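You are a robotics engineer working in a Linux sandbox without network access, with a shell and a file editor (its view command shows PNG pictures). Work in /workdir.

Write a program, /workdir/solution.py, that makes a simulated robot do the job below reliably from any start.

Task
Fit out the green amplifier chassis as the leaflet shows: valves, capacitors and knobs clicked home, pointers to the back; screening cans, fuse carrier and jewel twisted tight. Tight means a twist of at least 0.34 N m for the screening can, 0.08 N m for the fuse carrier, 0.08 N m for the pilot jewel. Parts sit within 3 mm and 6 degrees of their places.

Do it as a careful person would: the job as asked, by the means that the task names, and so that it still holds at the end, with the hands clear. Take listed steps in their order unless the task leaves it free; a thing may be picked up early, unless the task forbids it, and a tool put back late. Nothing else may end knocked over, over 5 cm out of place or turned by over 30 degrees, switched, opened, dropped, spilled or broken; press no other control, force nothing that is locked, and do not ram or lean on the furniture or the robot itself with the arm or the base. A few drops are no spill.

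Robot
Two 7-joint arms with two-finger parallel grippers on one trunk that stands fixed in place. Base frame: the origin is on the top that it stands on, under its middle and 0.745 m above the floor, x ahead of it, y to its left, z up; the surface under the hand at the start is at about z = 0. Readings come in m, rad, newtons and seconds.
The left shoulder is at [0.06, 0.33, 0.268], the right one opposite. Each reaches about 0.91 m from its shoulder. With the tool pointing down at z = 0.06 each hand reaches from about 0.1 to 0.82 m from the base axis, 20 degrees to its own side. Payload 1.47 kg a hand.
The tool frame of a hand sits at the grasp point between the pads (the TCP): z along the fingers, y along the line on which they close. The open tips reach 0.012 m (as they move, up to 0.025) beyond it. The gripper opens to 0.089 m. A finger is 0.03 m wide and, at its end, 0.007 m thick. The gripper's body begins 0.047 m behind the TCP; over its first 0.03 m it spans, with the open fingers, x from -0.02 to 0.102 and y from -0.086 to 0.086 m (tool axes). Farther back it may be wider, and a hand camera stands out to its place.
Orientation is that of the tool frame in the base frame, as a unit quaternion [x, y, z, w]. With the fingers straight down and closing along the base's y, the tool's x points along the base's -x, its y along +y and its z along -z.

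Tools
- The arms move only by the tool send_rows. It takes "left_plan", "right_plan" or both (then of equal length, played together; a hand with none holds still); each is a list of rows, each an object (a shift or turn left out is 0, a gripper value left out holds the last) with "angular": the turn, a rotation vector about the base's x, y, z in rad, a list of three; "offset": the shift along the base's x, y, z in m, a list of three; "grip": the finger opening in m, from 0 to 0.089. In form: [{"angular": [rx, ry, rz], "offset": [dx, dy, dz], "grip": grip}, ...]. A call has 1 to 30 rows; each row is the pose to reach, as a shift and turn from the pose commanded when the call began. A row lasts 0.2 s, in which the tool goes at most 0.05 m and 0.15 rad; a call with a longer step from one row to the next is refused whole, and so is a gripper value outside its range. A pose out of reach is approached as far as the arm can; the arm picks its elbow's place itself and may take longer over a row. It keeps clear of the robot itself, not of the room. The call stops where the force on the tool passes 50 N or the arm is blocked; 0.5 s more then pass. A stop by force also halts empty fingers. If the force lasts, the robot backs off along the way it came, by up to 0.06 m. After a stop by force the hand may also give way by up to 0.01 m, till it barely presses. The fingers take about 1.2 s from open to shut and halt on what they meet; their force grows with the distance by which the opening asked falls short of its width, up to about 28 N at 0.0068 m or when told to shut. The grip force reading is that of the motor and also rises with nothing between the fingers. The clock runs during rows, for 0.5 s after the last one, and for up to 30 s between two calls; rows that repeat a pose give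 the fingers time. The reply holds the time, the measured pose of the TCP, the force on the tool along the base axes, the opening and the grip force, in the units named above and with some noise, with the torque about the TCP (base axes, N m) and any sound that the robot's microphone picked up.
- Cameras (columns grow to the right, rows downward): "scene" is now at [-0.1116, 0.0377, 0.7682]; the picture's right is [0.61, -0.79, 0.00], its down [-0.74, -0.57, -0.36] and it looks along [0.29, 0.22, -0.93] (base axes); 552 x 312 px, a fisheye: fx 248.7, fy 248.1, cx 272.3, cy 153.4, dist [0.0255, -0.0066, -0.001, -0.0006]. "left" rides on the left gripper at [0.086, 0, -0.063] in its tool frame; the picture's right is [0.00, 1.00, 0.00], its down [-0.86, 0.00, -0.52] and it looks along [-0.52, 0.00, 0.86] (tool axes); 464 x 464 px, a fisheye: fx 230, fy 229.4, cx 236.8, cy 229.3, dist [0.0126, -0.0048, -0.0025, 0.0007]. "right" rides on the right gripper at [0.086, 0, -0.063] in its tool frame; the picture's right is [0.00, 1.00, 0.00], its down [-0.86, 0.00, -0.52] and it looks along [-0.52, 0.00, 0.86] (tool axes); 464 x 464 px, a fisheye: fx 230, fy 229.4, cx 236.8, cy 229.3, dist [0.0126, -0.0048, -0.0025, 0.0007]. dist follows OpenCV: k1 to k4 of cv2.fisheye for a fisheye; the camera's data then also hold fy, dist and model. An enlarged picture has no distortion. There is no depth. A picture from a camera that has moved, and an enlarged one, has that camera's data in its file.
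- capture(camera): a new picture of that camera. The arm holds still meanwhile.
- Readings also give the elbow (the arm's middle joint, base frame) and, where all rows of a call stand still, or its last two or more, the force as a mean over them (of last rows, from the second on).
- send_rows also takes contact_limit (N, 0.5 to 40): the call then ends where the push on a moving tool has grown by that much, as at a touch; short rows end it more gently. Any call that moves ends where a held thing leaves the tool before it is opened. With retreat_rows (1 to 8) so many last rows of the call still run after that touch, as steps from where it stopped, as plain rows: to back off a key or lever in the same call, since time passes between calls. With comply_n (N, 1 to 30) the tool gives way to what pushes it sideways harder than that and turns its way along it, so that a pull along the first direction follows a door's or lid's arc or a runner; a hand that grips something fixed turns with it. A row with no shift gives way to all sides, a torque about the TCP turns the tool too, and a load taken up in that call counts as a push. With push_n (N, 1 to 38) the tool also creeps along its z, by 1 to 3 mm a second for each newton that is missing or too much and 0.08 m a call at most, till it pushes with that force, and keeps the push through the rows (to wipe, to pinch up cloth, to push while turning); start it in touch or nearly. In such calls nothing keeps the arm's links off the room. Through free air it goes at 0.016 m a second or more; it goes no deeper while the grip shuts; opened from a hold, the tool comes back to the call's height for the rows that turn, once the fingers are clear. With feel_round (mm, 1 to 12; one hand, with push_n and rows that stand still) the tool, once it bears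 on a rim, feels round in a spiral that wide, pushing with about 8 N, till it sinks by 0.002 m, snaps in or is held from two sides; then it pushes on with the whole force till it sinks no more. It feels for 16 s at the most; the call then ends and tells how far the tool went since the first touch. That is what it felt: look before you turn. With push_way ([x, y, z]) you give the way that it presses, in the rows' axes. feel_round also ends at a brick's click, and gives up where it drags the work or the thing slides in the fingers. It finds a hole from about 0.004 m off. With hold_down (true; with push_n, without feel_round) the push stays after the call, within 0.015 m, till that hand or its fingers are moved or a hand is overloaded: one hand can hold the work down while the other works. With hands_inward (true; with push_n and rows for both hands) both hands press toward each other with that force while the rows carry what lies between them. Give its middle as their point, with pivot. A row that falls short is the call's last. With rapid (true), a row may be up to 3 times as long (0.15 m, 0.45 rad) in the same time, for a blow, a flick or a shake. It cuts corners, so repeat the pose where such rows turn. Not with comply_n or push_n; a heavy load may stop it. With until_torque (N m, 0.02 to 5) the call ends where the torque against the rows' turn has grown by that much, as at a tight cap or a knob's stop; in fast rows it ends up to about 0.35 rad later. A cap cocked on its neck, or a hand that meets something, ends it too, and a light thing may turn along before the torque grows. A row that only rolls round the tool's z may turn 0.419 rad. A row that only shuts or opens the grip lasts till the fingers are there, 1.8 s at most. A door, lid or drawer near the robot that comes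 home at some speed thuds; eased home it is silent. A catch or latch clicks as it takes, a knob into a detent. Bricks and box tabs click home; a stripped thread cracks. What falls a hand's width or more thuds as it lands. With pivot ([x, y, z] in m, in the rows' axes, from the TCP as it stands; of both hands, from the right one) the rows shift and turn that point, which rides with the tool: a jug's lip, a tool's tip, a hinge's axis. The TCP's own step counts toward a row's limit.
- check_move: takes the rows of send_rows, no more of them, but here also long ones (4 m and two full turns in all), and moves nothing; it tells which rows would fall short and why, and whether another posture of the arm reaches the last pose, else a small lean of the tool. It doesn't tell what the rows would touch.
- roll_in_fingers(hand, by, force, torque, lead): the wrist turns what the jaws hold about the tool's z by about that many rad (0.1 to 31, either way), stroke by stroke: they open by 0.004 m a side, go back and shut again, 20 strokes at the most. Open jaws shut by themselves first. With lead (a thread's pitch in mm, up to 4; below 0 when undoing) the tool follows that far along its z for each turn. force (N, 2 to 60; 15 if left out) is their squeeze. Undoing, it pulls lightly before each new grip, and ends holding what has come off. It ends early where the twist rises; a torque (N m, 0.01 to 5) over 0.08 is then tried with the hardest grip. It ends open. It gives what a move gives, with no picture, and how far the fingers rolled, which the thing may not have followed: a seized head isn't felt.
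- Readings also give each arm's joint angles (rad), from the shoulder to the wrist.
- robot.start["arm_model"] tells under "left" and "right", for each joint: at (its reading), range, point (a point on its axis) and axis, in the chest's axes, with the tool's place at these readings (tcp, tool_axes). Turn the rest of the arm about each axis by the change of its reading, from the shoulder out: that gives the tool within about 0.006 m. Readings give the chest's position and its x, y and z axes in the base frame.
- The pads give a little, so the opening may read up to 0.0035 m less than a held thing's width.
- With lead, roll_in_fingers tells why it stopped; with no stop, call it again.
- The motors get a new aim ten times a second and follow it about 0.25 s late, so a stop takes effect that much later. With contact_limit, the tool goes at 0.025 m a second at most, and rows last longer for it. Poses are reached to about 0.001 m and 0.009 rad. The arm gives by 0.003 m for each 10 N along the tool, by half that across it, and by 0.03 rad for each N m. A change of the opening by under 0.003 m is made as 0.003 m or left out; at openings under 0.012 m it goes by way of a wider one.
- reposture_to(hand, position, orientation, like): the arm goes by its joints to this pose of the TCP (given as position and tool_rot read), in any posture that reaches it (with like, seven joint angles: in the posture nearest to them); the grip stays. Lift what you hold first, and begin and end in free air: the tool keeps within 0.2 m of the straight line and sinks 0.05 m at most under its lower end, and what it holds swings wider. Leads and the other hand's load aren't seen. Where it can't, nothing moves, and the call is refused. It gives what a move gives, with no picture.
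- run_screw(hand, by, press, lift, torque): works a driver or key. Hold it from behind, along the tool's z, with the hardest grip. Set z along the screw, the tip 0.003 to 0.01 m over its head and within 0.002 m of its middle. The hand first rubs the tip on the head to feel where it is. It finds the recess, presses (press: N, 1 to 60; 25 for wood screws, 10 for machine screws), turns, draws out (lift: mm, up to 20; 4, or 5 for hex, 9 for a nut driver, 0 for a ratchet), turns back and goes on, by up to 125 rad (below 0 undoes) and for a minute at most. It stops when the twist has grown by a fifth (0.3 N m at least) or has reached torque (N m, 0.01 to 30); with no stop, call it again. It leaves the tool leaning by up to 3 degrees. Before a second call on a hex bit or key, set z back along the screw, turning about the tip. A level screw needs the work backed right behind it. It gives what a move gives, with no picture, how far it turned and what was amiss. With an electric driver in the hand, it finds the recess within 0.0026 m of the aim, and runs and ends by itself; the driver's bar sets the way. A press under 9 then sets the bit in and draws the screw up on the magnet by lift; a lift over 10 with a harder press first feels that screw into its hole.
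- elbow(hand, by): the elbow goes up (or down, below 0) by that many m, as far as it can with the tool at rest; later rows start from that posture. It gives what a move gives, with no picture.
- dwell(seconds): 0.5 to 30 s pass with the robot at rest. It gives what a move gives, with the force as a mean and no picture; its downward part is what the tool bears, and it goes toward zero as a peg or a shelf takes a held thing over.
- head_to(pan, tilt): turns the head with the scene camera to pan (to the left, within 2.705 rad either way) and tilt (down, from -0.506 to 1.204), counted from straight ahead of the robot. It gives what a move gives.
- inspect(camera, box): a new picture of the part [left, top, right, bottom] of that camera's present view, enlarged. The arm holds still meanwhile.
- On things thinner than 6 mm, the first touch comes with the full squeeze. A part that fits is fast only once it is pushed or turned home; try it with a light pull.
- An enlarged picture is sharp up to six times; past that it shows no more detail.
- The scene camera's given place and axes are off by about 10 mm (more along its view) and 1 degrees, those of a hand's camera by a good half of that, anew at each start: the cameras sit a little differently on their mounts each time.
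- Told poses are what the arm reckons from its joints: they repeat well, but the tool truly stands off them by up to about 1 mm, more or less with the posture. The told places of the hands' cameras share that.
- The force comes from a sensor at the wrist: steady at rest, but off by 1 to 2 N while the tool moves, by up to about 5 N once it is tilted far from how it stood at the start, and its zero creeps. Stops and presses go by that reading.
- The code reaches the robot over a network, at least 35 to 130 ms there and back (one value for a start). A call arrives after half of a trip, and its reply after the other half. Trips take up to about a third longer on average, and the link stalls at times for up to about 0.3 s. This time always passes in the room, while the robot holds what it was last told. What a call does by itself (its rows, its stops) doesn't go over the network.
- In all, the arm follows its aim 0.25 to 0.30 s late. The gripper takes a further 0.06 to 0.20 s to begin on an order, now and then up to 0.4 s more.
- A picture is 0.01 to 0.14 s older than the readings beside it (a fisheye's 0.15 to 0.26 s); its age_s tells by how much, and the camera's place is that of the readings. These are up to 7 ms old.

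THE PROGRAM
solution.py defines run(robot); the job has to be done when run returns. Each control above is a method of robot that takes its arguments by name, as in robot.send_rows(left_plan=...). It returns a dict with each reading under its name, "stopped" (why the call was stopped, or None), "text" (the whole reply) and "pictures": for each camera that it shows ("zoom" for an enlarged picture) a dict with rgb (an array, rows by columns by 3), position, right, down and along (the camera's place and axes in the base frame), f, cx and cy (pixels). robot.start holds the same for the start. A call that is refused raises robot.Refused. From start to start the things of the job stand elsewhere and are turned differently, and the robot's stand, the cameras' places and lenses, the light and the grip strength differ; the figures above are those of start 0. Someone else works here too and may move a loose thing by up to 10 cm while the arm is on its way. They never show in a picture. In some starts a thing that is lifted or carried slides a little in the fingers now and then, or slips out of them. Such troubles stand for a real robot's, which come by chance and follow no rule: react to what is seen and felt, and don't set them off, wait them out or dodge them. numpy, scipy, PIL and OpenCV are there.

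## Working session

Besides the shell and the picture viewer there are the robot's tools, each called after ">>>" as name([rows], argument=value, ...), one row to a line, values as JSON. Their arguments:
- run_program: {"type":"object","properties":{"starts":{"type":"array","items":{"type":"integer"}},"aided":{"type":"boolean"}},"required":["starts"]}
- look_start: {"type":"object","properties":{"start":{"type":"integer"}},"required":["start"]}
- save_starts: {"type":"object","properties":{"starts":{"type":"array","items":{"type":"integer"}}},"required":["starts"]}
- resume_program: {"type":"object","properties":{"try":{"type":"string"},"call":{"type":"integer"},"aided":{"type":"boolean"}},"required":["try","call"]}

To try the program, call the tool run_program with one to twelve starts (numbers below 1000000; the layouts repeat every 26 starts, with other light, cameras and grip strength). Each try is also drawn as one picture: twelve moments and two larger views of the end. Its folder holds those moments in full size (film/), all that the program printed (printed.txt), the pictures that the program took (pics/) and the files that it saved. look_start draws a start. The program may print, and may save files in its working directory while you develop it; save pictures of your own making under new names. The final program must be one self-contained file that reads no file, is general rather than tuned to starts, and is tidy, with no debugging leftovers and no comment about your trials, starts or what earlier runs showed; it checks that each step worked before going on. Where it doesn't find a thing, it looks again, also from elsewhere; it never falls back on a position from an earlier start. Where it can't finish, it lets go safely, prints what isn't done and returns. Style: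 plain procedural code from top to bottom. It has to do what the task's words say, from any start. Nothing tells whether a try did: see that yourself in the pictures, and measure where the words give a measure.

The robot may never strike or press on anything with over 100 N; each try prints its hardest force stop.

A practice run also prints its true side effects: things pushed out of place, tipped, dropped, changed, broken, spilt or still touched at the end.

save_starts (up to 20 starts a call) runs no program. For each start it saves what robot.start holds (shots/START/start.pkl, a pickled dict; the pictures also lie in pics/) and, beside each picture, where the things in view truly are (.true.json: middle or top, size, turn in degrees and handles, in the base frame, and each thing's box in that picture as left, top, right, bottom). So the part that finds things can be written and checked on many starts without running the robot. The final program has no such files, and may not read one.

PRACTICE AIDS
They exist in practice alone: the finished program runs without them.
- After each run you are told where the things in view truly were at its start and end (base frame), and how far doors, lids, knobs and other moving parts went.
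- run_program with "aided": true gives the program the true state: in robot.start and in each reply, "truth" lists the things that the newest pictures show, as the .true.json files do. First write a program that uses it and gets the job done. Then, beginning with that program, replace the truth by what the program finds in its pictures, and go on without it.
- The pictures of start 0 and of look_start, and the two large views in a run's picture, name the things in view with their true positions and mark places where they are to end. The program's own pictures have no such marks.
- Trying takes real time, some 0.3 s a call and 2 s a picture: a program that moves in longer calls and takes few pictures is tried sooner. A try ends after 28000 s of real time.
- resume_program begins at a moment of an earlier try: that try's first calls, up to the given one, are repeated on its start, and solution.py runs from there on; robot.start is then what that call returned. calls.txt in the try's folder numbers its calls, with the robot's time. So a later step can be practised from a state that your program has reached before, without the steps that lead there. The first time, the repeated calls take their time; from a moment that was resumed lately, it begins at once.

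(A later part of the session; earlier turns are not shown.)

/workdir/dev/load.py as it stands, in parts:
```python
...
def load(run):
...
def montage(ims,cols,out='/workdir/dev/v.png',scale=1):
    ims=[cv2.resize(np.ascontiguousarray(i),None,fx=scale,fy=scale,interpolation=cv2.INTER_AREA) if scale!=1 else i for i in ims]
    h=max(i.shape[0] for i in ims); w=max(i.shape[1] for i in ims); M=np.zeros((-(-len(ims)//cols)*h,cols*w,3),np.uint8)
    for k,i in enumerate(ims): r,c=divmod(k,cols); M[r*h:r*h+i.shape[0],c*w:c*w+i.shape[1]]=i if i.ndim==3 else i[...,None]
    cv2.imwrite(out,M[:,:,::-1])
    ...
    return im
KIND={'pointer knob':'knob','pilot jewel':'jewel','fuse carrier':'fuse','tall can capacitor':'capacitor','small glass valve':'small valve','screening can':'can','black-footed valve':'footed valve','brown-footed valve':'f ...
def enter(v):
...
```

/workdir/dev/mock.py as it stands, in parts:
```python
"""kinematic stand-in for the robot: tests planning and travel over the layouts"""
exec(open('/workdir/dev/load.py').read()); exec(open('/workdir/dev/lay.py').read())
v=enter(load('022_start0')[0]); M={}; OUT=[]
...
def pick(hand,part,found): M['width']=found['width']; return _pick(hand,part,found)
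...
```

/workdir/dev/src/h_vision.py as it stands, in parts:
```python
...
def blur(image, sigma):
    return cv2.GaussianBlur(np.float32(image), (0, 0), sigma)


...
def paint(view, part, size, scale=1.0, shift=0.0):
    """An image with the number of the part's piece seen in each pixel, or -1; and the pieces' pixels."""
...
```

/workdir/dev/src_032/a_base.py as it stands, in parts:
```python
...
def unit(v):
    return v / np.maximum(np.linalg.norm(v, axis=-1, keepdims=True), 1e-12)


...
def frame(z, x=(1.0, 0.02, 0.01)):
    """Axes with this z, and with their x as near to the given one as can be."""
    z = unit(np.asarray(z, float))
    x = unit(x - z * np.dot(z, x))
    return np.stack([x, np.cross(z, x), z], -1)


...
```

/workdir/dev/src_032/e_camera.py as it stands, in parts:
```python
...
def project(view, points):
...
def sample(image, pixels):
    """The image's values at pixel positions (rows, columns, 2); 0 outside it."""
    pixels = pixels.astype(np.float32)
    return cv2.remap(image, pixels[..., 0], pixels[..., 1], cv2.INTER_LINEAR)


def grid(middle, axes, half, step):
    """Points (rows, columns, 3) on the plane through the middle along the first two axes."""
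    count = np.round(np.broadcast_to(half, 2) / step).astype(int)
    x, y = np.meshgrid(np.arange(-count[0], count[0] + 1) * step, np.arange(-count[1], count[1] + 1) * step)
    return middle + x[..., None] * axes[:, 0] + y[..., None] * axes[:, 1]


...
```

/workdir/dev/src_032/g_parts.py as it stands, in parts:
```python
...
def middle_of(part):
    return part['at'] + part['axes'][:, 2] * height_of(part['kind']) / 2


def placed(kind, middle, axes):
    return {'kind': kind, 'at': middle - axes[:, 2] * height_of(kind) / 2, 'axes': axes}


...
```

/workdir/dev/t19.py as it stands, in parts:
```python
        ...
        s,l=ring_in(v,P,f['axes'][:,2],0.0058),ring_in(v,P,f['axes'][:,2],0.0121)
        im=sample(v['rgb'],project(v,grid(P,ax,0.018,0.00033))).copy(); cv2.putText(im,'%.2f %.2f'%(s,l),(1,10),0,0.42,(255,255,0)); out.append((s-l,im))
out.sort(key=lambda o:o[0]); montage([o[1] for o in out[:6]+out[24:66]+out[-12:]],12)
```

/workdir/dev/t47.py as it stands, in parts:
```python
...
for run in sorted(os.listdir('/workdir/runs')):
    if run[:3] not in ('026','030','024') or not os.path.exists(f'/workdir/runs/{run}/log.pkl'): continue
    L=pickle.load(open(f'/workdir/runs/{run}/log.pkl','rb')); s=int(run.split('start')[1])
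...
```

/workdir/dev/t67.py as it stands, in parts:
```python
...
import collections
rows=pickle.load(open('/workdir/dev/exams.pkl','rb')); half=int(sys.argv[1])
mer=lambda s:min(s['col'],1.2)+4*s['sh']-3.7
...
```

View /workdir/dev/v.png

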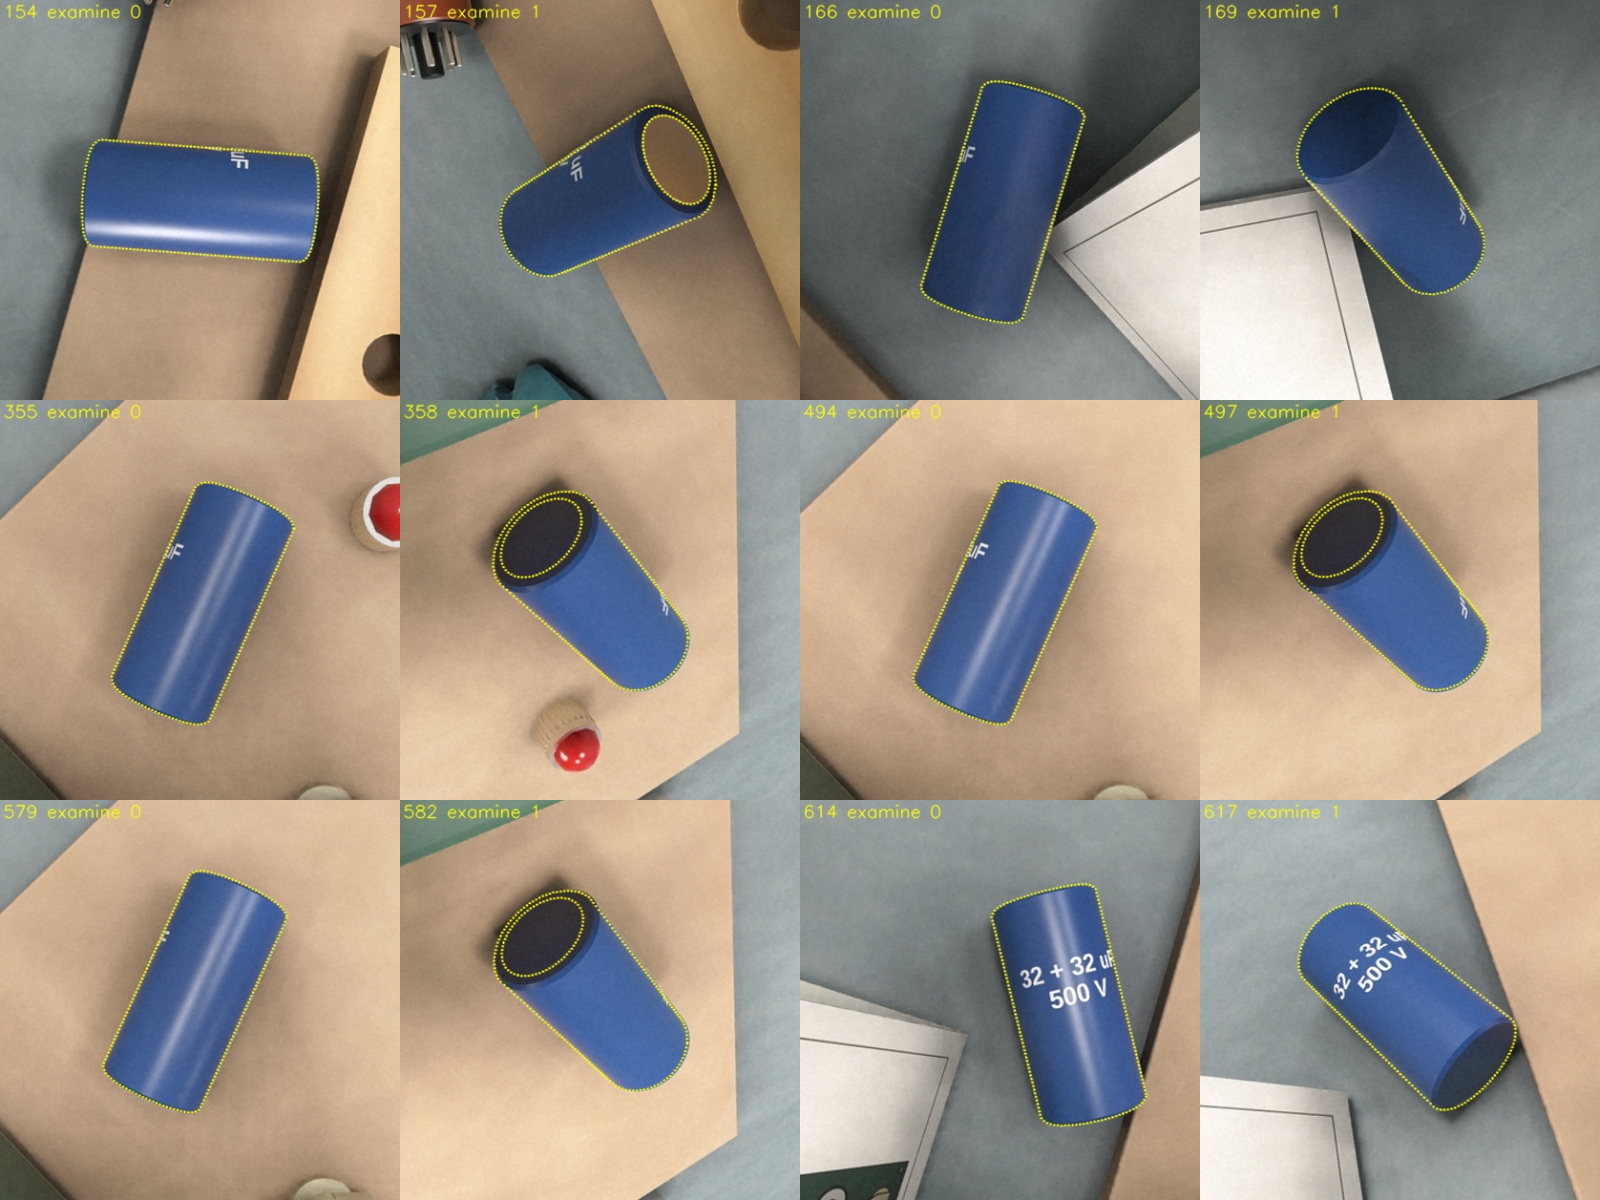

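```bash
cd /workdir; cat > dev/t68.py <<'EOF'
exec(open('/workdir/dev/load.py').read())
import collections
rows=pickle.load(open('/workdir/dev/exams.pkl','rb')); pick=collections.defaultdict(list); out=[]
for run,seq,rej in rows:
    if run>='022' and seq[-1]['kind']=='capacitor' and seq[-1]['err']<9: pick[run]+=[s['n'] for s in seq]
for run in pick:
    for v in pickle.load(open(f'/workdir/runs/{run}/log.pkl','rb')):
        if v['tag']=='close' and v['n'] in pick[run]:
            part=v['part']; middle,axis=middle_of(part),part['axes'][:,2]; facing=unit(v['eye']-middle)@axis
            if abs(facing)<0.4: continue
            rgb=cv2.imdecode(v['png'],1); logs=np.log(blur(rgb,0.8)+8); end=middle+np.sign(facing)*axis*0.035
            face=sample(logs,project(v,grid(end,frame(axis),0.007,0.001))).reshape(-1,3)
            im=paint(v,dict(part,**placed('capacitor',middle,frame(axis*np.sign(facing)))),len(rgb))[0]
            d=np.median(face,0)-np.median(logs[im==0],0)
            out.append((round(float(d[0]),2),round(float(d[1]),2),round(float(d[2]),2),round(float(abs(facing)),2),run,v['n'],cv2.resize(rgb,(130,130),interpolation=cv2.INTER_AREA)))
out.sort(key=lambda o:o[0]); print(len(out)); print(np.histogram([o[0] for o in out],np.arange(-1,2.01,0.15)))
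k=np.searchsorted([o[0] for o in out],0.45); sel=out[max(0,k-16):k+16]
for o in sel: cv2.putText(o[-1],'%.2f %.2f'%(o[0],o[3]),(2,12),0,0.45,(255,255,0))
montage([o[-1] for o in sel],8)
EOF
OMP_NUM_THREADS=1 python3 dev/t68.py; cat dev/a.txt dev/b.txt
```

```text
204
(array([ 0,  3,  5, 16, 14, 16, 14,  4,  0,  9, 19, 33, 22, 34, 11,  2,  2,  0,  0,  0]), array([-1.  , -0.85, -0.7 , -0.55, -0.4 , -0.25, -0.1 ,  0.05,  0.2 ,  0.35,  0.5 ,  0.65,  0.8 ,  0.95,  1.1 ,  1.25,  1.4 ,  1.55,  1.7 ,  1.85,  2.  ]))
```

View /workdir/dev/v.png

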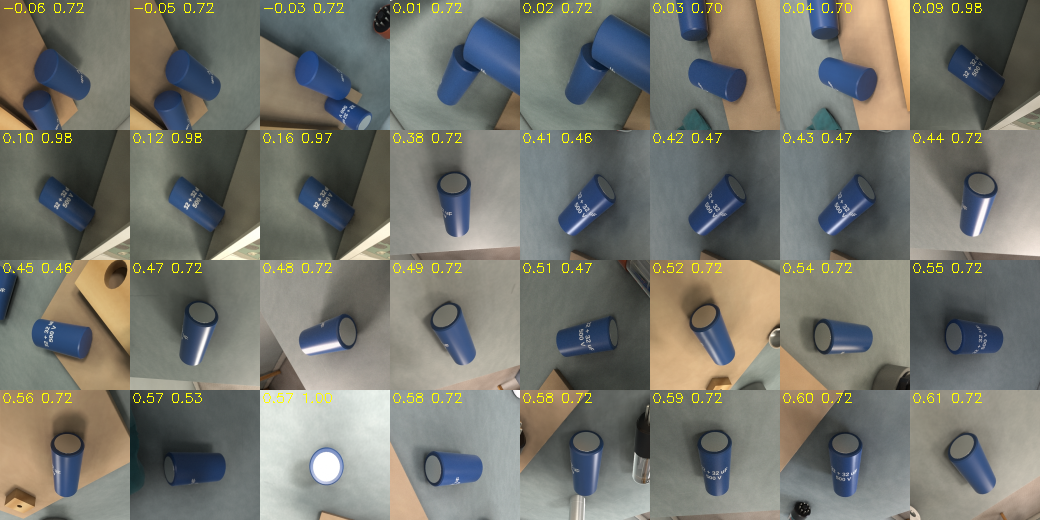

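```bash
cd /workdir; ls dev dev/src | head -150; wc -l dev/src/*.py; cat dev/a.txt | cut -c1-200 | tail -5; cat dev/b.txt | cut -c1-200| tail -5; ls -la dev/exg*.pkl; ps aux | grep t67 | head
```

```text
dev:
a.txt
b.txt
build.sh
cal0.pkl
cal2.pkl
cal5.pkl
core0.py
e1.py
e10.py
e11.py
e12.py
e13.py
e14.py
e15.py
e16.py
e2.py
e3.py
e4.py
e5.py
e6.py
e7.py
e8.py
e9.py
ends.pkl
ends.py
ex.py
exams.pkl
exf0.pkl
exf1.pkl
exp1.py
ik0.py
ims.py
ims0.pkl
ims1.pkl
inh.py
inhand.pkl
kin.py
last.sh
lay.py
lib0.py
load.py
m1.py
m2.py
m3.py
m4.py
m5.py
m6.py
m7.py
m8.py
m9.py
mock.py
mock_a.txt
mont.py
o0.txt
o1.txt
odd.py
oldways
ortho.py
rep.py
show.sh
sight.pkl
src
src_026
src_030
src_032
sub.py
sw.py
t1.py
t10.py
t11.py
t12.py
t13.py
t14.py
t15.py
t16.py
t17.py
t18.py
t19.py
t2.py
t20.py
t3.py
t30.py
t31.py
t32.py
t33.py
t34.py
t35.py
t4.py
t42.py
t43.py
t44.py
t45.py
t46.py
t47.py
t48.py
t49.py
t5.py
t50.py
t51.py
t52.py
t53.py
t54.py
t55.py
t56.py
t57.py
t6.py
t60.py
t61.py
t62.py
t63.py
t64.py
t65.py
t66.py
t67.py
t68.py
t7.py
t8.py
t9.py
tab.py
v.png
variant.txt
ways_0,0,10.pkl
ways_0,0.pkl
ways_1,1.pkl
ways_18,0.pkl
ways_21,0.pkl
ways_7,0.pkl
ways_8,0.pkl
which.py
x0.py
x40.py
x41.py
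x42.py

dev/src:
a_base.py
b_arm.py
c_world.py
d_motion.py
e_camera.py
f_bench.py
g_parts.py
h_vision.py
i_plan.py
j_stock.py
k_work.py
l_twist.py
m_main.py
z_dev.py
    71 dev/src/a_base.py
   101 dev/src/b_arm.py
   121 dev/src/c_world.py
   217 dev/src/d_motion.py
   109 dev/src/e_camera.py
   161 dev/src/f_bench.py
    96 dev/src/g_parts.py
   293 dev/src/h_vision.py
   279 dev/src/i_plan.py
   203 dev/src/j_stock.py
   256 dev/src/k_work.py
    81 dev/src/l_twist.py
   143 dev/src/m_main.py
    63 dev/src/z_dev.py
  2194 total
agent    10589  0.0  0.0   4320  2612 ?        S    17:12   0:00 grep t67ls: cannot access 'dev/exg*.pkl': No such file or directory
```

```bash
cd /workdir; cat dev/src/j_stock.py
```

```text
# ---------------------------------------------------------------- taking stock

LOOKOUTS = [(-400, -130), (-420, 140), (-150, -210), (-150, 160), (100, 160), (130, -190), (370, 130), (370, -130)]
TILE = 125                                  # mm between the middles of the pictures of a search


def loose(kind):
    return [part for part in PARTS if part['kind'] == kind and not part.get('fitted')]


def forget(part):
    PARTS[:] = [other for other in PARTS if other is not part]


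def suspect(part):
    """Whether a part looked so poor, or has been missed so often, that it may be a false sighting."""
    return part.get('doubt', 0) >= 3


def missing(kind):
    return len(PLACES[kind]) - sum(part['kind'] == kind and not suspect(part) for part in PARTS)


def spine_of(part):
    return part['at'] + np.linspace(0.2, 0.8, 5)[:, None] * height_of(part['kind']) * part['axes'][:, 2]


def collides(part, others):
    """Whether this pose runs through a fixed thing or through one of the other parts."""
    others = [other for other in others if other['kind'] == part['kind'] or not suspect(other)]
    solids = [solid for name, solid in BENCH['solids'].items() if name != 'leaflet']
    return (clearance(spine_of(part), 0, solids + [solid for other in others for solid in part_solids(other)]) < 0.001
            or any(clearance(spine_of(other), 0, part_solids(part)) < 0.001 for other in others))


def in_rack(kind, point, reach):
    poses = [{'kind': kind, 'at': on_bench(*hole), 'axes': np.eye(3)} for hole in RACK_HOLES.get(kind, ())]
    return [dict(pose, racked=True) for pose in poses if np.linalg.norm((pose['at'] - point)[:2]) < reach]


def scan(hand, lookout, tiles, side):
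    """Pictures of the tiles round a lookout (bench mm), each with its middle; and a wide picture."""
    if not look_at(hand, on_bench(*lookout, 130), 0.245, side):
        return [], None
    pictures = [(zoom(hand, point, 0.125), point) for point in [on_bench(*tile, 15) for tile in tiles]]
    return [pair for pair in pictures if pair[0]], photograph(hand)


def sightings(picture, point):
    """All that may be a missing part in this picture."""
    view, found = study(picture, point, 0.135, 0.0005), []
    for kind in SHAPES:
        if missing(kind) > 0:
            poses = [pose for pose in search(view, kind, point, 0.092, 0.002, rest_turns(kind, 24), 8)
                     if pose['score'] > 200]
            found += [rate([view], refine([view], pose, (0.01, 0.01, 0.002, 0.1, 0.1, 0.3))) for pose in poses]
            found += [rate([view], pose) for pose in in_rack(kind, point, 0.092)]
    return [pose for pose in found if pose['colour'] > 0.4 and pose['sharp'] > 0.4 and pose['score'] > 400
            and corners_of(pose)[:, 2].min() < floor_under(middle_of(pose)) + 0.02]


def survey(hand, side, reach=(5, 3)):
    """Search the bench, so many tiles to each side. The pictures from the back also place the leaflet."""
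    tiles = grid(np.zeros(2), np.eye(2), TILE * vec(*reach), TILE).reshape(-1, 2)
    nearest = np.linalg.norm(tiles[:, None] - LOOKOUTS, axis=-1).argmin(1)
    pictures, wides = [], []
    for k, lookout in enumerate(LOOKOUTS):
        more, wide = scan(hand, lookout, tiles[nearest == k], side)
        pictures += more
        if wide and abs(lookout[0]) < 200 and lookout[1] > 0:
            wides.append(wide)
    if wides and 'leaflet foot' not in BENCH['solids']:
        find_leaflet(wides)
    dbg_pictures(pictures, wides)
    return [pose for picture, point in pictures for pose in sightings(picture, point)]


def search_round(hand, point, side):
    """Search the neighbourhood of a point."""
    middle = in_bench(point)[:2]
    tiles = middle + TILE / 2 * np.array([(1, 1), (1, -1), (-1, -1), (-1, 1)])
    return [pose for picture, point in scan(hand, middle, tiles, side)[0] for pose in sightings(picture, point)]


def close_view(hand, part):
    half = 0.065 if height_of(part['kind']) > 0.05 else 0.045
    picture = zoom(hand, middle_of(part), half)
    dbg_keep(picture, 'close', part=dict(part))
    return picture and study(picture, middle_of(part), half, half / 210)


def settled(part):
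    """The pose made exact, where it is next to a plain way of resting."""
    kind, middle, axes = part['kind'], middle_of(part), part['axes']
    floors = {floor_under(corner) for corner in corners_of(part)[::3]}
    if abs(axes[2, 2]) > 0.994:
        axis = np.sign(axes[2, 2]) * UP
    elif abs(axes[2, 2]) < 0.06 and kind != 'knob':
        axis = unit(axes[:, 2] * (1, 1, 0)) - 0.022 * UP * (kind == 'footed valve')
    else:
        return part
    pose = placed(kind, middle, frame(axis, axes[:, 0]))
    drop = max(floors) - corners_of(pose)[:, 2].min()
    return dict(part, at=pose['at'] + drop * UP, axes=pose['axes']) if abs(drop) < 0.0025 else part


def best_fit(views, part):
    """The pose near that of the part that suits the views best."""
    kind, middle = part['kind'], middle_of(part)
    poses = [leaning for pose in search(views[0], kind, middle, 0.016, 0.001, rest_turns(kind, 72), 6)
             for leaning in leanings(views[0], pose)]
    fits = [rate(views, settled(refine(views, pose, (0.01, 0.01, 0.004, 0.2, 0.2, 0.3))))
            for pose in poses + [placed(kind, middle, part['axes'])]]
    fits += [rate(views, refine(views, pose, (3e-4, 3e-4, 1e-4, 1e-3, 1e-3, 1e-3))) for pose in in_rack(kind, middle, 0.03)]
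    return max(fits, key=lambda fit: fit['score'] * (1.2 if fit.get('racked') else 1))


def right_way_up(views, part):
    """The part with its ends the right way round, and whether the views leave no doubt of that.
    A can has a small hole in its top and a wide one below, a capacitor a light disc on top."""
    kind, middle, axis, vote = part['kind'], middle_of(part), part['axes'][:, 2], 0
    if kind not in ('can', 'capacitor'):
        return dict(part, sure=True)
    other_way = dict(part, **placed(kind, middle, part['axes'] @ about_y(np.pi)))
    for view in views:
        facing = unit(view['eye'] - middle) @ axis
        if abs(facing) > 0.48 and kind == 'can':
            end = middle + np.sign(facing) * axis * height_of(kind) / 2
            vote += np.sign(facing) * (ring_in(view, end, axis, 0.0058) - ring_in(view, end, axis, 0.0121) + 0.08) / 0.17
        elif abs(facing) > 0.48:
            vote += (rate([view], part)['score'] - rate([view], other_way)['score']) / 350
    return dict(part if vote >= 0 else other_way, sure=abs(vote) > 1, vote=abs(vote))


def has_brown_foot(views, part):
    reds = [view['looks'][paint(view, part, len(view['rgb']))[0] == 1, 1] for view in views]
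    return part['kind'] == 'footed valve' and np.mean(np.concatenate(reds) > 0.42) > 0.35


def merit(fit):
    """Above 0 for a fit that can be trusted. Plain glass is mimicked by so much that it has to fit better."""
    return min(fit['colour'], 1.2) + 4 * fit['sharp'] - (4.3 if fit['kind'] == 'small valve' and not fit.get('racked') else 3.7)


def mistaken(views, fit):
    """Whether a long part of another kind covers the same pixels and suits the views better."""
    def cover(part):
        return np.array([paint(view, part, len(view['rgb']))[0] >= 0 for view in views])

    poses = [leaning for kind in ('can', 'small valve', 'footed valve') if kind != fit['kind']
             for pose in search(views[0], kind, middle_of(fit), 0.04, 0.002, rest_turns(kind, 24), 3)
             for leaning in leanings(views[0], pose)]
    rivals = [rate(views, refine(views, pose, (0.01, 0.01, 0.006, 0.2, 0.2, 0.3))) for pose in poses]
    return any(rival['score'] > 1.3 * fit['score'] and merit(rival) > 0
               and (cover(rival) & cover(fit)).sum() > 0.6 * cover(fit).sum() for rival in rivals)


def examine(hand, part):
    """Look at a part from close by and from several sides, and note its pose. False if it is not there."""
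    views, fit, side, credit = [], part, UP, -np.inf
    for look in range(4):
        if look_at(hand, middle_of(fit), 0.19, side, [part], [view['eye'] for view in views]):
            view = close_view(hand, fit)
            if view:
                views.append(view)
                fit = right_way_up(views, best_fit(views, fit))
                dbg_fit('examine %d' % look, fit, views)
                credit = max(credit, merit(fit) - 0.4 * (len(views) == 1))
                if len(views) >= 2 and (credit < -0.5 or merit(fit) > 0.6 and fit['sure']):
                    break
        homeward = unit((on_bench(100, -60, 0) - middle_of(fit)) * (1, 1, 0))
        axis = fit['axes'][:, 2] * (1, 1, 0)
        along = unit(axis) * np.sign(axis @ homeward) if abs(fit['axes'][2, 2]) < 0.7 else homeward
        side = unit(UP + 1.1 * about_z((0, np.pi, 1.2, 0)[look]) @ along)
    if credit < 0 or collides(fit, [other for other in PARTS if other.get('examined')]) or mistaken(views, fit):
        return False
    part.update(at=fit['at'], axes=fit['axes'], sure=fit['sure'], brown=has_brown_foot(views, fit), examined=True)
    part.setdefault('doubt', 3 * (credit < 0.6))
    dbg('  credit %.2f' % credit, 'SUSPECT' if suspect(part) else '') if credit < 0.8 else dbg
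    return True


def take_stock(hand, candidates=()):
    """Fill the gaps in the set of parts from the candidates, and examine each part that may have moved."""
    while True:
        for pose in sorted(candidates, key=lambda pose: -pose['score'] * (3 if pose.get('racked') else 1)):
            if missing(pose['kind']) > 0 and not collides(pose, PARTS):
                PARTS.append({key: pose[key] for key in ('kind', 'at', 'axes')})
        unseen = [part for part in PARTS if not part.get('examined')]
        if not unseen:
            break
        part = min(unseen, key=lambda part: np.linalg.norm(part['at'] - pose_of(hand)[0]))
        kind, middle = part['kind'], middle_of(part)
        candidates = [pose for pose in candidates
                      if pose['kind'] != kind or np.linalg.norm(middle_of(pose) - middle) > 0.015]
        if not examine(hand, part):
            dbg('  not there:', kind, in_bench(middle).round())
            forget(part)
            if 'doubt' in part:
                candidates += search_round(hand, middle, UP)
    PARTS[:] = [part for part in PARTS if not suspect(part) or missing(part['kind']) > 0]
```

```bash
cd /workdir; cat dev/t68.py; cat dev/t67.py; cat dev/src/h_vision.py
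```

```text
exec(open('/workdir/dev/load.py').read())
import collections
rows=pickle.load(open('/workdir/dev/exams.pkl','rb')); pick=collections.defaultdict(list); out=[]
for run,seq,rej in rows:
    if run>='022' and seq[-1]['kind']=='capacitor' and seq[-1]['err']<9: pick[run]+=[s['n'] for s in seq]
for run in pick:
    for v in pickle.load(open(f'/workdir/runs/{run}/log.pkl','rb')):
        if v['tag']=='close' and v['n'] in pick[run]:
            part=v['part']; middle,axis=middle_of(part),part['axes'][:,2]; facing=unit(v['eye']-middle)@axis
            if abs(facing)<0.4: continue
            rgb=cv2.imdecode(v['png'],1); logs=np.log(blur(rgb,0.8)+8); end=middle+np.sign(facing)*axis*0.035
            face=sample(logs,project(v,grid(end,frame(axis),0.007,0.001))).reshape(-1,3)
            im=paint(v,dict(part,**placed('capacitor',middle,frame(axis*np.sign(facing)))),len(rgb))[0]
            d=np.median(face,0)-np.median(logs[im==0],0)
            out.append((round(float(d[0]),2),round(float(d[1]),2),round(float(d[2]),2),round(float(abs(facing)),2),run,v['n'],cv2.resize(rgb,(130,130),interpolation=cv2.INTER_AREA)))
out.sort(key=lambda o:o[0]); print(len(out)); print(np.histogram([o[0] for o in out],np.arange(-1,2.01,0.15)))
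k=np.searchsorted([o[0] for o in out],0.45); sel=out[max(0,k-16):k+16]
for o in sel: cv2.putText(o[-1],'%.2f %.2f'%(o[0],o[3]),(2,12),0,0.45,(255,255,0))
montage([o[-1] for o in sel],8)
exec(open('/workdir/dev/load.py').read())
import collections
rows=pickle.load(open('/workdir/dev/exams.pkl','rb')); half=int(sys.argv[1])
mer=lambda s:min(s['col'],1.2)+4*s['sh']-3.7
rng=np.random.default_rng(0); pick=collections.defaultdict(list); seen=collections.Counter()
for run,seq,rej in rows:
    s=seq[-1]
    if run<'023' or 'black' in s['kind'] or 'brown' in s['kind']: continue
    real=s['err']<9
    key=(run,s['kind'],real,tuple((s['at'][:2]/40).round())); seen[key]+=1
    if seen[key]>1: continue
    if (real and (mer(s)<1.0 or rng.random()<0.07 or run in('032_start52',))) or (not real and mer(s)>-0.9): pick[run].append((seq,real))
out=[]
for run in sorted(pick)[half::2]:
    L=load(run); byn={v['n']:v for v in L if v['tag']=='close'}
    for seq,real in pick[run]:
        views=[]; credit=-9; ms=[]
        for s in seq:
            v=restore(byn[s['n']]); part=v['part']; h=0.065 if height_of(part['kind'])>0.05 else 0.045
            views.append(study(v,middle_of(part),h,h/210)); fit=right_way_up(views,best_fit(views,part if len(views)==1 else fit))
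            credit=max(credit,merit(fit)-0.4*(len(views)==1)); ms.append(round(float(merit(fit)),1))
        T=[t for t in v['truth'] if KIND.get(t['name'])==fit['kind']]; m=middle_of(fit)+(fit['axes'][:,0]*0.0023 if fit['kind']=='knob' else 0)
        err=min([np.linalg.norm(m-t['centre']) for t in T],default=1)*1000
        out.append(dict(run=run,n=seq[-1]['n'],kind=fit['kind'],real=real,at=in_bench(middle_of(fit)).round(),credit=credit,ms=ms,old=mer(seq[-1]),err=err,olderr=seq[-1]['err'],mistaken=mistaken(views,fit),fixed=bool(collides(fit,[])),sure=fit['sure']))
pickle.dump(out,open('/workdir/dev/exg%d.pkl'%half,'wb')); print(len(out))
# ---------------------------------------------------------------- seeing the parts

# The looks of a pixel are its brightness, its red and its blue against its green, and its contrast
# with its neighbours, all as logarithms after balancing the picture. Each entry is mean and spread.
GROUNDS = {
    'table': ((4.80, -0.03, -0.04, -3.8), (0.20, 0.020, 0.025, 0.45)),
    'board': ((4.86, 0.19, -0.24, -3.8), (0.20, 0.022, 0.045, 0.50)),
    'rack': ((5.03, 0.23, -0.46, -3.6), (0.22, 0.040, 0.085, 0.55)),
    'label': ((5.05, 0.07, -0.22, -3.2), (0.25, 0.035, 0.050, 1.00)),
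    'block': ((5.05, 0.23, -0.40, -3.6), (0.22, 0.040, 0.085, 0.55)),
    'chassis': ((4.30, -0.20, -0.18, -3.5), (0.25, 0.070, 0.070, 0.60)),
}
MATERIALS = {
    'cream': ((5.02, 0.07, -0.19, -2.5), (0.30, 0.040, 0.055, 0.9)),
    'line': ((4.30, 0.07, -0.12, -0.7), (0.40, 0.040, 0.050, 0.5)),
    'black': ((3.62, 0.05, -0.04, -2.2), (0.33, 0.045, 0.045, 1.0)),
    'metal': ((5.02, 0.02, -0.06, -2.6), (0.27, 0.035, 0.040, 0.8)),
    'shaded': ((3.75, 0.24, -0.40, -2.2), (0.33, 0.055, 0.090, 0.9)),
    'disc': ((5.00, 0.10, -0.11, -2.8), (0.30, 0.080, 0.085, 1.0)),
    'glass': ((4.72, 0.09, -0.15, -1.9), (0.28, 0.085, 0.115, 0.6)),
    'pins': ((4.50, 0.05, -0.12, -1.2), (0.60, 0.060, 0.075, 0.6)),
    'red': ((4.23, 1.25, -0.11, -1.9), (0.25, 0.250, 0.080, 1.0)),
    'brown': ((4.20, 0.64, -0.43, -3.0), (0.25, 0.120, 0.120, 0.9)),
    'blue': ((4.35, -0.33, 0.42, -3.2), (0.22, 0.110, 0.100, 0.8)),
}
ANYTHING = ((4.6, 0.05, -0.1, -2.6), (0.7, 0.22, 0.22, 1.2))
TO_LOOKS = np.float32([[1 / 3, 1, 0], [1 / 3, -1, -1], [1 / 3, 0, 1]])


def pierce(eye, rays, solid):
    """How far each ray runs until it enters the solid; infinite where it misses it."""
    middle, axes, half = solid
    start, along = (eye - middle) @ axes, rays @ axes + 1e-12
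    ends = (-half[[0, -2, -1]] - start) / along, (half[[0, -2, -1]] - start) / along
    near, far = np.minimum(*ends).max(-1), np.maximum(*ends).min(-1)
    if len(half) == 2:
        a, b = (along[..., :2] ** 2).sum(-1), along[..., :2] @ start[:2]
        root = np.sqrt((b * b - a * (start[:2] @ start[:2] - half[0] ** 2)).clip(0))
        near, far = np.maximum(near, (-b - root) / a), np.minimum(far, (root - b) / a)
    return np.where((near < far) & (near > 0), near, np.inf)


def rays_of(view, pixels):
    flat = (pixels - vec(view['cx'], view['cy'])) / view['f']
    return unit(np.concatenate([flat, np.ones(flat.shape[:-1] + (1,))], -1) @ view['axes'].T)


def gripper_solids(hand):
    """The fingers and the palm, as far as the hand's own camera sees them."""
    (position, axes), half = pose_of(hand), gap_of(hand) / 2
    tip = fingertip(2 * half)
    boxes = [((0, 0, -0.085), (0.03, 0.09, 0.04))]
    for s in (1, -1):
        boxes += [((0, s * (half + 0.008), tip - 0.025), (0.0155, 0.008, 0.0255)),
                  ((0, s * (half + 0.03), -0.04), (0.018, 0.028, 0.03))]
    return [(position + axes @ middle, axes, vec(*size)) for middle, size in boxes]


def deviation(looks, burnt, mean):
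    """How the looks differ from a mean. A burnt-out colour is taken to be as bright as the others suggest,
    and may have lost its contrast."""
    off, some = looks - np.float32(mean), burnt.any(-1)
    colours = off[some, :3] @ np.linalg.inv(TO_LOOKS)
    off[some, :3] = np.where(burnt[some], colours.max(-1, keepdims=True), colours) @ TO_LOOKS
    off[burnt[..., 1], 3] = off[burnt[..., 1], 3].clip(0)
    return off


def fit_of(looks, burnt, model, glare=0):
    """The logarithm of how well the looks suit a model, with room for outliers. With glare, a burnt-out
    pixel may hardly be brighter than the model."""
    off, spread = deviation(looks, burnt, model[0]), np.float32(model[1])
    fit = -5 * np.log1p(off ** 2 @ spread ** -2 / 6) - np.log(spread).sum()
    return fit + burnt[..., :2] @ np.log(spread[1:3] / 0.1) - glare * burnt[..., 1] * (off[..., 0] - 0.05).clip(0)


def blur(image, sigma):
    return cv2.GaussianBlur(np.float32(image), (0, 0), sigma)


def grounds_in(view, gripper):
    """A coarse map of the view: the distance to the fixed thing in each pixel, and which ground it is."""
    rays = rays_of(view, np.dstack(np.meshgrid(*[(np.arange(100) + 0.5) * len(view['rgb']) / 100 - 0.5] * 2)))
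    depth, ground = -view['eye'][2] / rays[..., 2].clip(None, -0.01), np.zeros((100, 100), int)
    others = [solid for part in PARTS if part.get('fitted') for solid in part_solids(part)]
    for name, solid in [*BENCH['solids'].items(), *enumerate(others + gripper)]:
        run = pierce(view['eye'], rays, solid)
        ground[run < depth] = list(GROUNDS).index(name) if name in GROUNDS else -1
        depth = np.minimum(depth, run)
    x, y, _ = in_bench(view['eye'] + depth[..., None] * rays).transpose(2, 0, 1)
    return depth, np.where((y > -370) & (np.abs(x) < 700), ground, -1)


def balance(looks, burnt, ground, step):
    """The smooth offset by which light and camera shift the looks of the known grounds."""
    coarse, burnt = (cv2.resize(np.float32(image), (100, 100), interpolation=cv2.INTER_AREA) for image in (looks, burnt))
    off = deviation(coarse, burnt > 0.5, np.float32(list(GROUNDS.values()))[ground, 0])
    weight = (ground >= 0) / (1 + np.exp(3 * off[..., 3]))
    if weight.sum() < 20:
        return 0
    local = whole = np.median(off[weight > 0.5 * weight.max()], 0)
    for _ in range(3):
        trust = weight / (1 + (((off - local) / (0.3, 0.03, 0.04, 0.6)) ** 2).sum(-1)) ** 2
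        sigma = 0.018 / step / len(looks) * 100
        local = (blur(off * trust[..., None], sigma) + 0.004 * whole) / (blur(trust, sigma)[..., None] + 0.004)
    return cv2.resize(np.float32(local * (1, 1, 1, 0)), looks.shape[:2])


def study(picture, point, half, step):
    """The picture redrawn to face the point at step metres a pixel, with each material's evidence."""
    count, reach = int(half / step), np.linalg.norm(point - picture['eye'])
    view = dict(eye=picture['eye'], axes=frame(point - picture['eye'], picture['axes'][:, 0]), f=reach / step,
                cx=count, cy=count, step=step)
    source = project(picture, grid(point, view['axes'], count * step, step))
    view['rgb'], size = sample(picture['rgb'], source), (2 * count + 1,) * 2
    inside = ((source > 3) & (source < len(picture['rgb']) - 4)).all(-1)
    depth, ground = grounds_in(view, picture['gripper'])
    ground[cv2.resize(np.float32(inside), (100, 100), interpolation=cv2.INTER_AREA) < 0.99] = -1
    logs = np.log(blur(view['rgb'], 0.8) + 8)
    down, right = np.gradient(blur(logs, 0.0003 / step) * np.float32(MM / step), axis=(0, 1))
    slope = np.sqrt((right ** 2 + down ** 2).mean(-1))
    looks, burnt = np.dstack([logs @ TO_LOOKS, np.log(blur(slope, 0.0007 / step) + 0.01)]), view['rgb'] >= 250
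    looks -= balance(looks, burnt, ground, step)
    ground = cv2.resize(ground, size, interpolation=cv2.INTER_NEAREST)
    plain = fit_of(looks, burnt, ANYTHING) - 2.5 * (ground >= 0)
    for k, model in enumerate(GROUNDS.values()):
        near = cv2.dilate(np.uint8(ground == k), np.ones((int(0.008 / step),) * 2)) > 0
        plain[near] = np.maximum(plain[near], fit_of(looks[near], burnt[near], model, 60))
    most = np.where(ground < 0, 0.5, 3) * inside
    evidence = {name: np.float32((fit_of(looks, burnt, model) - plain).clip(-3 * inside, most))
                for name, model in MATERIALS.items()}
    evidence['foot'] = np.max([evidence[name] for name in ('black', 'shaded', 'brown')], 0)
    evidence['mirror'], evidence[None] = 0.5 * evidence['metal'].clip(0), np.zeros(size, np.float32)
    noise = np.percentile(slope[inside], 25).clip(0.008, 0.04) if inside.any() else 0.04
    edges = np.dstack([(right ** 2 - down ** 2).mean(-1), 2 * (right * down).mean(-1)])
    edges *= (inside / (slope ** 2 + (4 * noise) ** 2))[..., None]
    return dict(view, logs=logs, looks=looks, evidence=evidence, noise=noise, edges=edges, ground=ground,
                depth=cv2.resize(depth, size, interpolation=cv2.INTER_NEAREST) * inside)


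def paint(view, part, size, scale=1.0, shift=0.0):
    """An image with the number of the part's piece seen in each pixel, or -1; and the pieces' pixels."""
    pieces = [corners for _, corners in SHAPES[part['kind']]]
    level = (view['eye'] - part['at']) @ part['axes'][:, 2]
    pixels = [np.float32(project(view, part['at'] + corners @ part['axes'].T) * scale + shift) for corners in pieces]
    image = np.full((size, size), -1, np.int8)
    for k in np.argsort([-abs(np.clip(level, c[:, 2].min(), c[:, 2].max()) - level) for c in pieces]):
        cv2.fillConvexPoly(image, np.int32(np.round(cv2.convexHull(pixels[k]) * 16)), int(k), shift=4)
    return image, pixels


def on_floor(view, kind, ray, axes, floor=None):
    """The part, turned like this, where the ray through its middle lets it rest."""
    height = -corners_of(placed(kind, np.zeros(3), axes))[:, 2].min()
    if floor is None:
        floor = floor_under(view['eye'] + ray * (height + 0.006 - view['eye'][2]) / ray[2])
    return placed(kind, view['eye'] + ray * (height + floor - view['eye'][2]) / ray[2], axes)


def search(view, kind, point, reach, step, turns, most):
    """The likeliest poses, at most so many, of a part that rests within reach of the point."""
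    scale, margin = view['step'] / step, int(0.62 * height_of(kind) / step) + int(0.008 / step)
    source = project(view, point) + grid(np.zeros(2), np.eye(2), margin + int(reach / step), 1) / scale
    colours = [view['evidence'][material] for material, _ in SHAPES[kind]]
    colours = np.dstack(colours + [np.max(colours, 0).clip(0)])
    colours, edges = [sample(cv2.blur(image, (round(1 / scale),) * 2), source) for image in (colours, view['edges'])]
    maps = []
    for axes in turns:
        part = on_floor(view, kind, unit(point - view['eye']), axes)
        pieces = paint(view, part, 2 * margin + 1, scale, margin - project(view, point) * scale)[0]
        down, right = np.gradient(blur(pieces >= 0, 0.8))
        rim = np.dstack([right ** 2 - down ** 2, 2 * right * down]) / (np.hypot(right, down)[..., None] + 1e-3)
        inner = np.float32(pieces[..., None] == np.arange(colours.shape[-1]))
        inner[..., -1] = -1.0 * (blur(pieces >= 0, 0.003 / step) > 0.08) * (pieces < 0)
        maps.append(cv2.matchTemplate(colours, inner, cv2.TM_CCORR) * (step / MM) ** 2
                    + cv2.matchTemplate(edges, rim, cv2.TM_CCORR) * 20 * step / MM)
    maps, found = np.array(maps), []
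    while len(found) < most and maps.max() > 0:
        k, v, u = np.unravel_index(maps.argmax(), maps.shape)
        found.append(dict(on_floor(view, kind, rays_of(view, source[v + margin, u + margin]), turns[k]),
                          score=maps.max()))
        sides = [0, 2] if kind == 'knob' else [2]
        alike = ((turns * turns[k]).sum(1)[:, sides] > 0.6).all(1) & (np.abs(turns[:, 2, 2] - turns[k, 2, 2]) < 0.1)
        near = int(0.45 * height_of(kind) / step) + 2
        maps[alike | (reach > 0.05), max(v - near, 0):v + near + 1, max(u - near, 0):u + near + 1] = 0
    return found


def leanings(view, part):
    """The pose itself, and the ways in which a long part may lean on the board's edge near there."""
    axis, middle, poses = part['axes'][:, 2], middle_of(part), [part]
    low, high = (floor_under(middle + side * 0.6 * height_of(part['kind']) * axis) for side in (-1, 1))
    if abs(axis[2]) < 0.5 and abs(high - low) > 0.005:
        poses += [on_floor(view, part['kind'], unit(middle - view['eye']),
                           turn(np.cross(axis, UP) * lean * np.sign(high - low)) @ part['axes'], min(low, high))
                  for lean in (0.19, 0.32)]
    return poses


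def outline(view, part):
    """Points on the part's visible edges, the edges' normals, and the evidence for an edge along these."""
    image, pixels = paint(view, part, len(view['rgb']))
    materials = [material for material, _ in SHAPES[part['kind']]] + [None]
    points, normals, pieces = [], [], []
    for k, (_, corners) in enumerate(SHAPES[part['kind']]):
        loop = cv2.convexHull(pixels[k], returnPoints=False)[:, 0]
        loop = np.r_[loop, loop[0]]
        sides = np.diff(pixels[k][loop], axis=0)
        length = np.r_[0, np.linalg.norm(sides, axis=1).cumsum()]
        at = np.arange(0.5, length[-1], 0.0012 / view['step'])
        points.append(np.transpose([np.interp(at, length, values) for values in corners[loop].T]))
        normals.append(unit(sides[np.searchsorted(length, at) - 1, ::-1] * (1, -1)))
        pieces += [k] * len(at)
    points, normals = part['at'] + np.vstack(points) @ part['axes'].T, np.vstack(normals)
    on = project(view, points)
    probes = np.int32(np.round([on - 1.6 * normals, on + 1.6 * normals, on])).clip(0, len(image) - 1)
    inner, outer = image[probes[:2, :, 1], probes[:2, :, 0]]
    run = np.linalg.norm(points - view['eye'], axis=1)
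    keep = (inner == pieces) & (outer != inner) & (run < view['depth'][probes[2, :, 1], probes[2, :, 0]] + 0.004)
    points, normals, on, inner, outer = points[keep], normals[keep], on[keep], inner[keep], outer[keep]
    if len(points) < 10:
        return None
    lines = on[:, None] + normals[:, None] * ALONG[:, None] * MM / view['step']
    across = normals[:, None, ::-1] * (1, -1) * 0.0004 / view['step']
    logs = sum(sample(view['logs'], lines + k * across) for k in (-2, -1, 0, 1, 2)) / 5
    contrast = np.sqrt((np.gradient(logs, ALONG, axis=1) ** 2).mean(-1)) / view['noise']
    edge = 0.7 * contrast ** 2 / (contrast ** 2 + 3 ** 2) + 0.15 * np.log1p(contrast / 5)
    evidence = np.array([sample(view['evidence'][material], lines) for material in materials])
    lead = (evidence[inner, np.arange(len(inner))] - evidence[outer, np.arange(len(inner))]).clip(-3, 3)
    region = 0.25 * (lead.cumsum(1) - lead / 2)
    return points, normals, edge, 4 * edge + 0.6 * (region - region.max(1, keepdims=True)).clip(-5)


ALONG = np.arange(-20, 21) * 0.25           # mm across an edge


def refine(views, part, slack, windows=(2.5, 1.2, 0.6, 0.35), axes=np.eye(3)):
    """Move the part until its edges lie on those in the views. slack says how far its shift and its turn
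    (along and about these axes) may stray from the pose given."""
    both = np.kron(np.eye(2), axes)
    firm, total = both @ np.diag(1 / np.square(slack)) @ both.T, np.zeros(6)
    for window in windows:
        slopes, scores, middle = [], [], middle_of(part)
        for view in views:
            seen = outline(view, part)
            if seen is not None:
                points, normals, _, score = seen
                moved = project(view, points[:, None] + 1e-4 * np.eye(3)) - project(view, points)[:, None]
                slope = (moved * normals[:, None]).sum(-1) / 1e-4 * view['step'] / MM
                slopes.append(np.c_[slope, np.cross(points - middle, slope)])
                scores.append(score)
        if not slopes:
            break
        slope, chance, change = np.vstack(slopes), np.exp(np.vstack(scores)), np.zeros(6)
        for _ in range(8):
            weight = chance * np.exp(-0.5 * ((ALONG - (slope @ change)[:, None]) / window) ** 2)
            mass = weight.sum(1) + 1e-9
            trust = mass / (mass + 8 * window / 0.25) / (3 * (0.3 + window) ** 2)
            offset = weight @ ALONG / mass
            change = np.linalg.solve(slope.T * trust @ slope + firm, slope.T @ (trust * offset) - firm @ total)
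        total += change
        part = dict(part, **placed(part['kind'], middle + change[:3], turn(change[3:]) @ part['axes']))
    return part


def rate(views, part):
    """How well the part in this pose suits the views: its evidence in all, and per area and per edge."""
    area = colour = length = sharp = 1e-6
    for view in views:
        image, seen = paint(view, part, len(view['rgb']))[0], outline(view, part)
        if seen is not None:
            image[view['depth'] < np.linalg.norm(middle_of(part) - view['eye']) - 0.03] = -1
            for k, (material, _) in enumerate(SHAPES[part['kind']]):
                colour += view['evidence'][material][image == k].sum() * (view['step'] / MM) ** 2
            area += (image >= 0).sum() * (view['step'] / MM) ** 2
            length += len(seen[2])
            sharp += seen[2][:, np.abs(ALONG) < 0.3].max(1).clip(0, 1).sum()
    return dict(part, score=colour + 25 * (sharp - 0.45 * length), colour=colour / area, sharp=sharp / length)


def ring_in(view, middle, axis, radius):
    """How plainly a circle of this radius shows on a face near this middle, from 0 to 1."""
    step = 0.0003
    face = blur(sample(view['logs'], project(view, grid(middle, frame(axis), 0.018, step))), 1)
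    down, right = np.gradient(face * np.float32(MM / step), axis=(0, 1))
    edges = np.dstack([(right ** 2 - down ** 2).mean(-1), 2 * (right * down).mean(-1)])
    edges /= (right ** 2 + down ** 2).mean(-1, keepdims=True) + np.float32(1.5 * view['noise']) ** 2
    x, y = grid(np.zeros(2), np.eye(2), 0.014, step).transpose(2, 0, 1) + 1e-9
    band = (1 - np.abs(np.hypot(x, y) - radius) / 0.0006).clip(0)
    pattern = np.dstack([x * x - y * y, 2 * x * y]) * (band / band.sum() / (x * x + y * y))[..., None]
    return cv2.matchTemplate(edges, np.float32(pattern), cv2.TM_CCORR).max()
```

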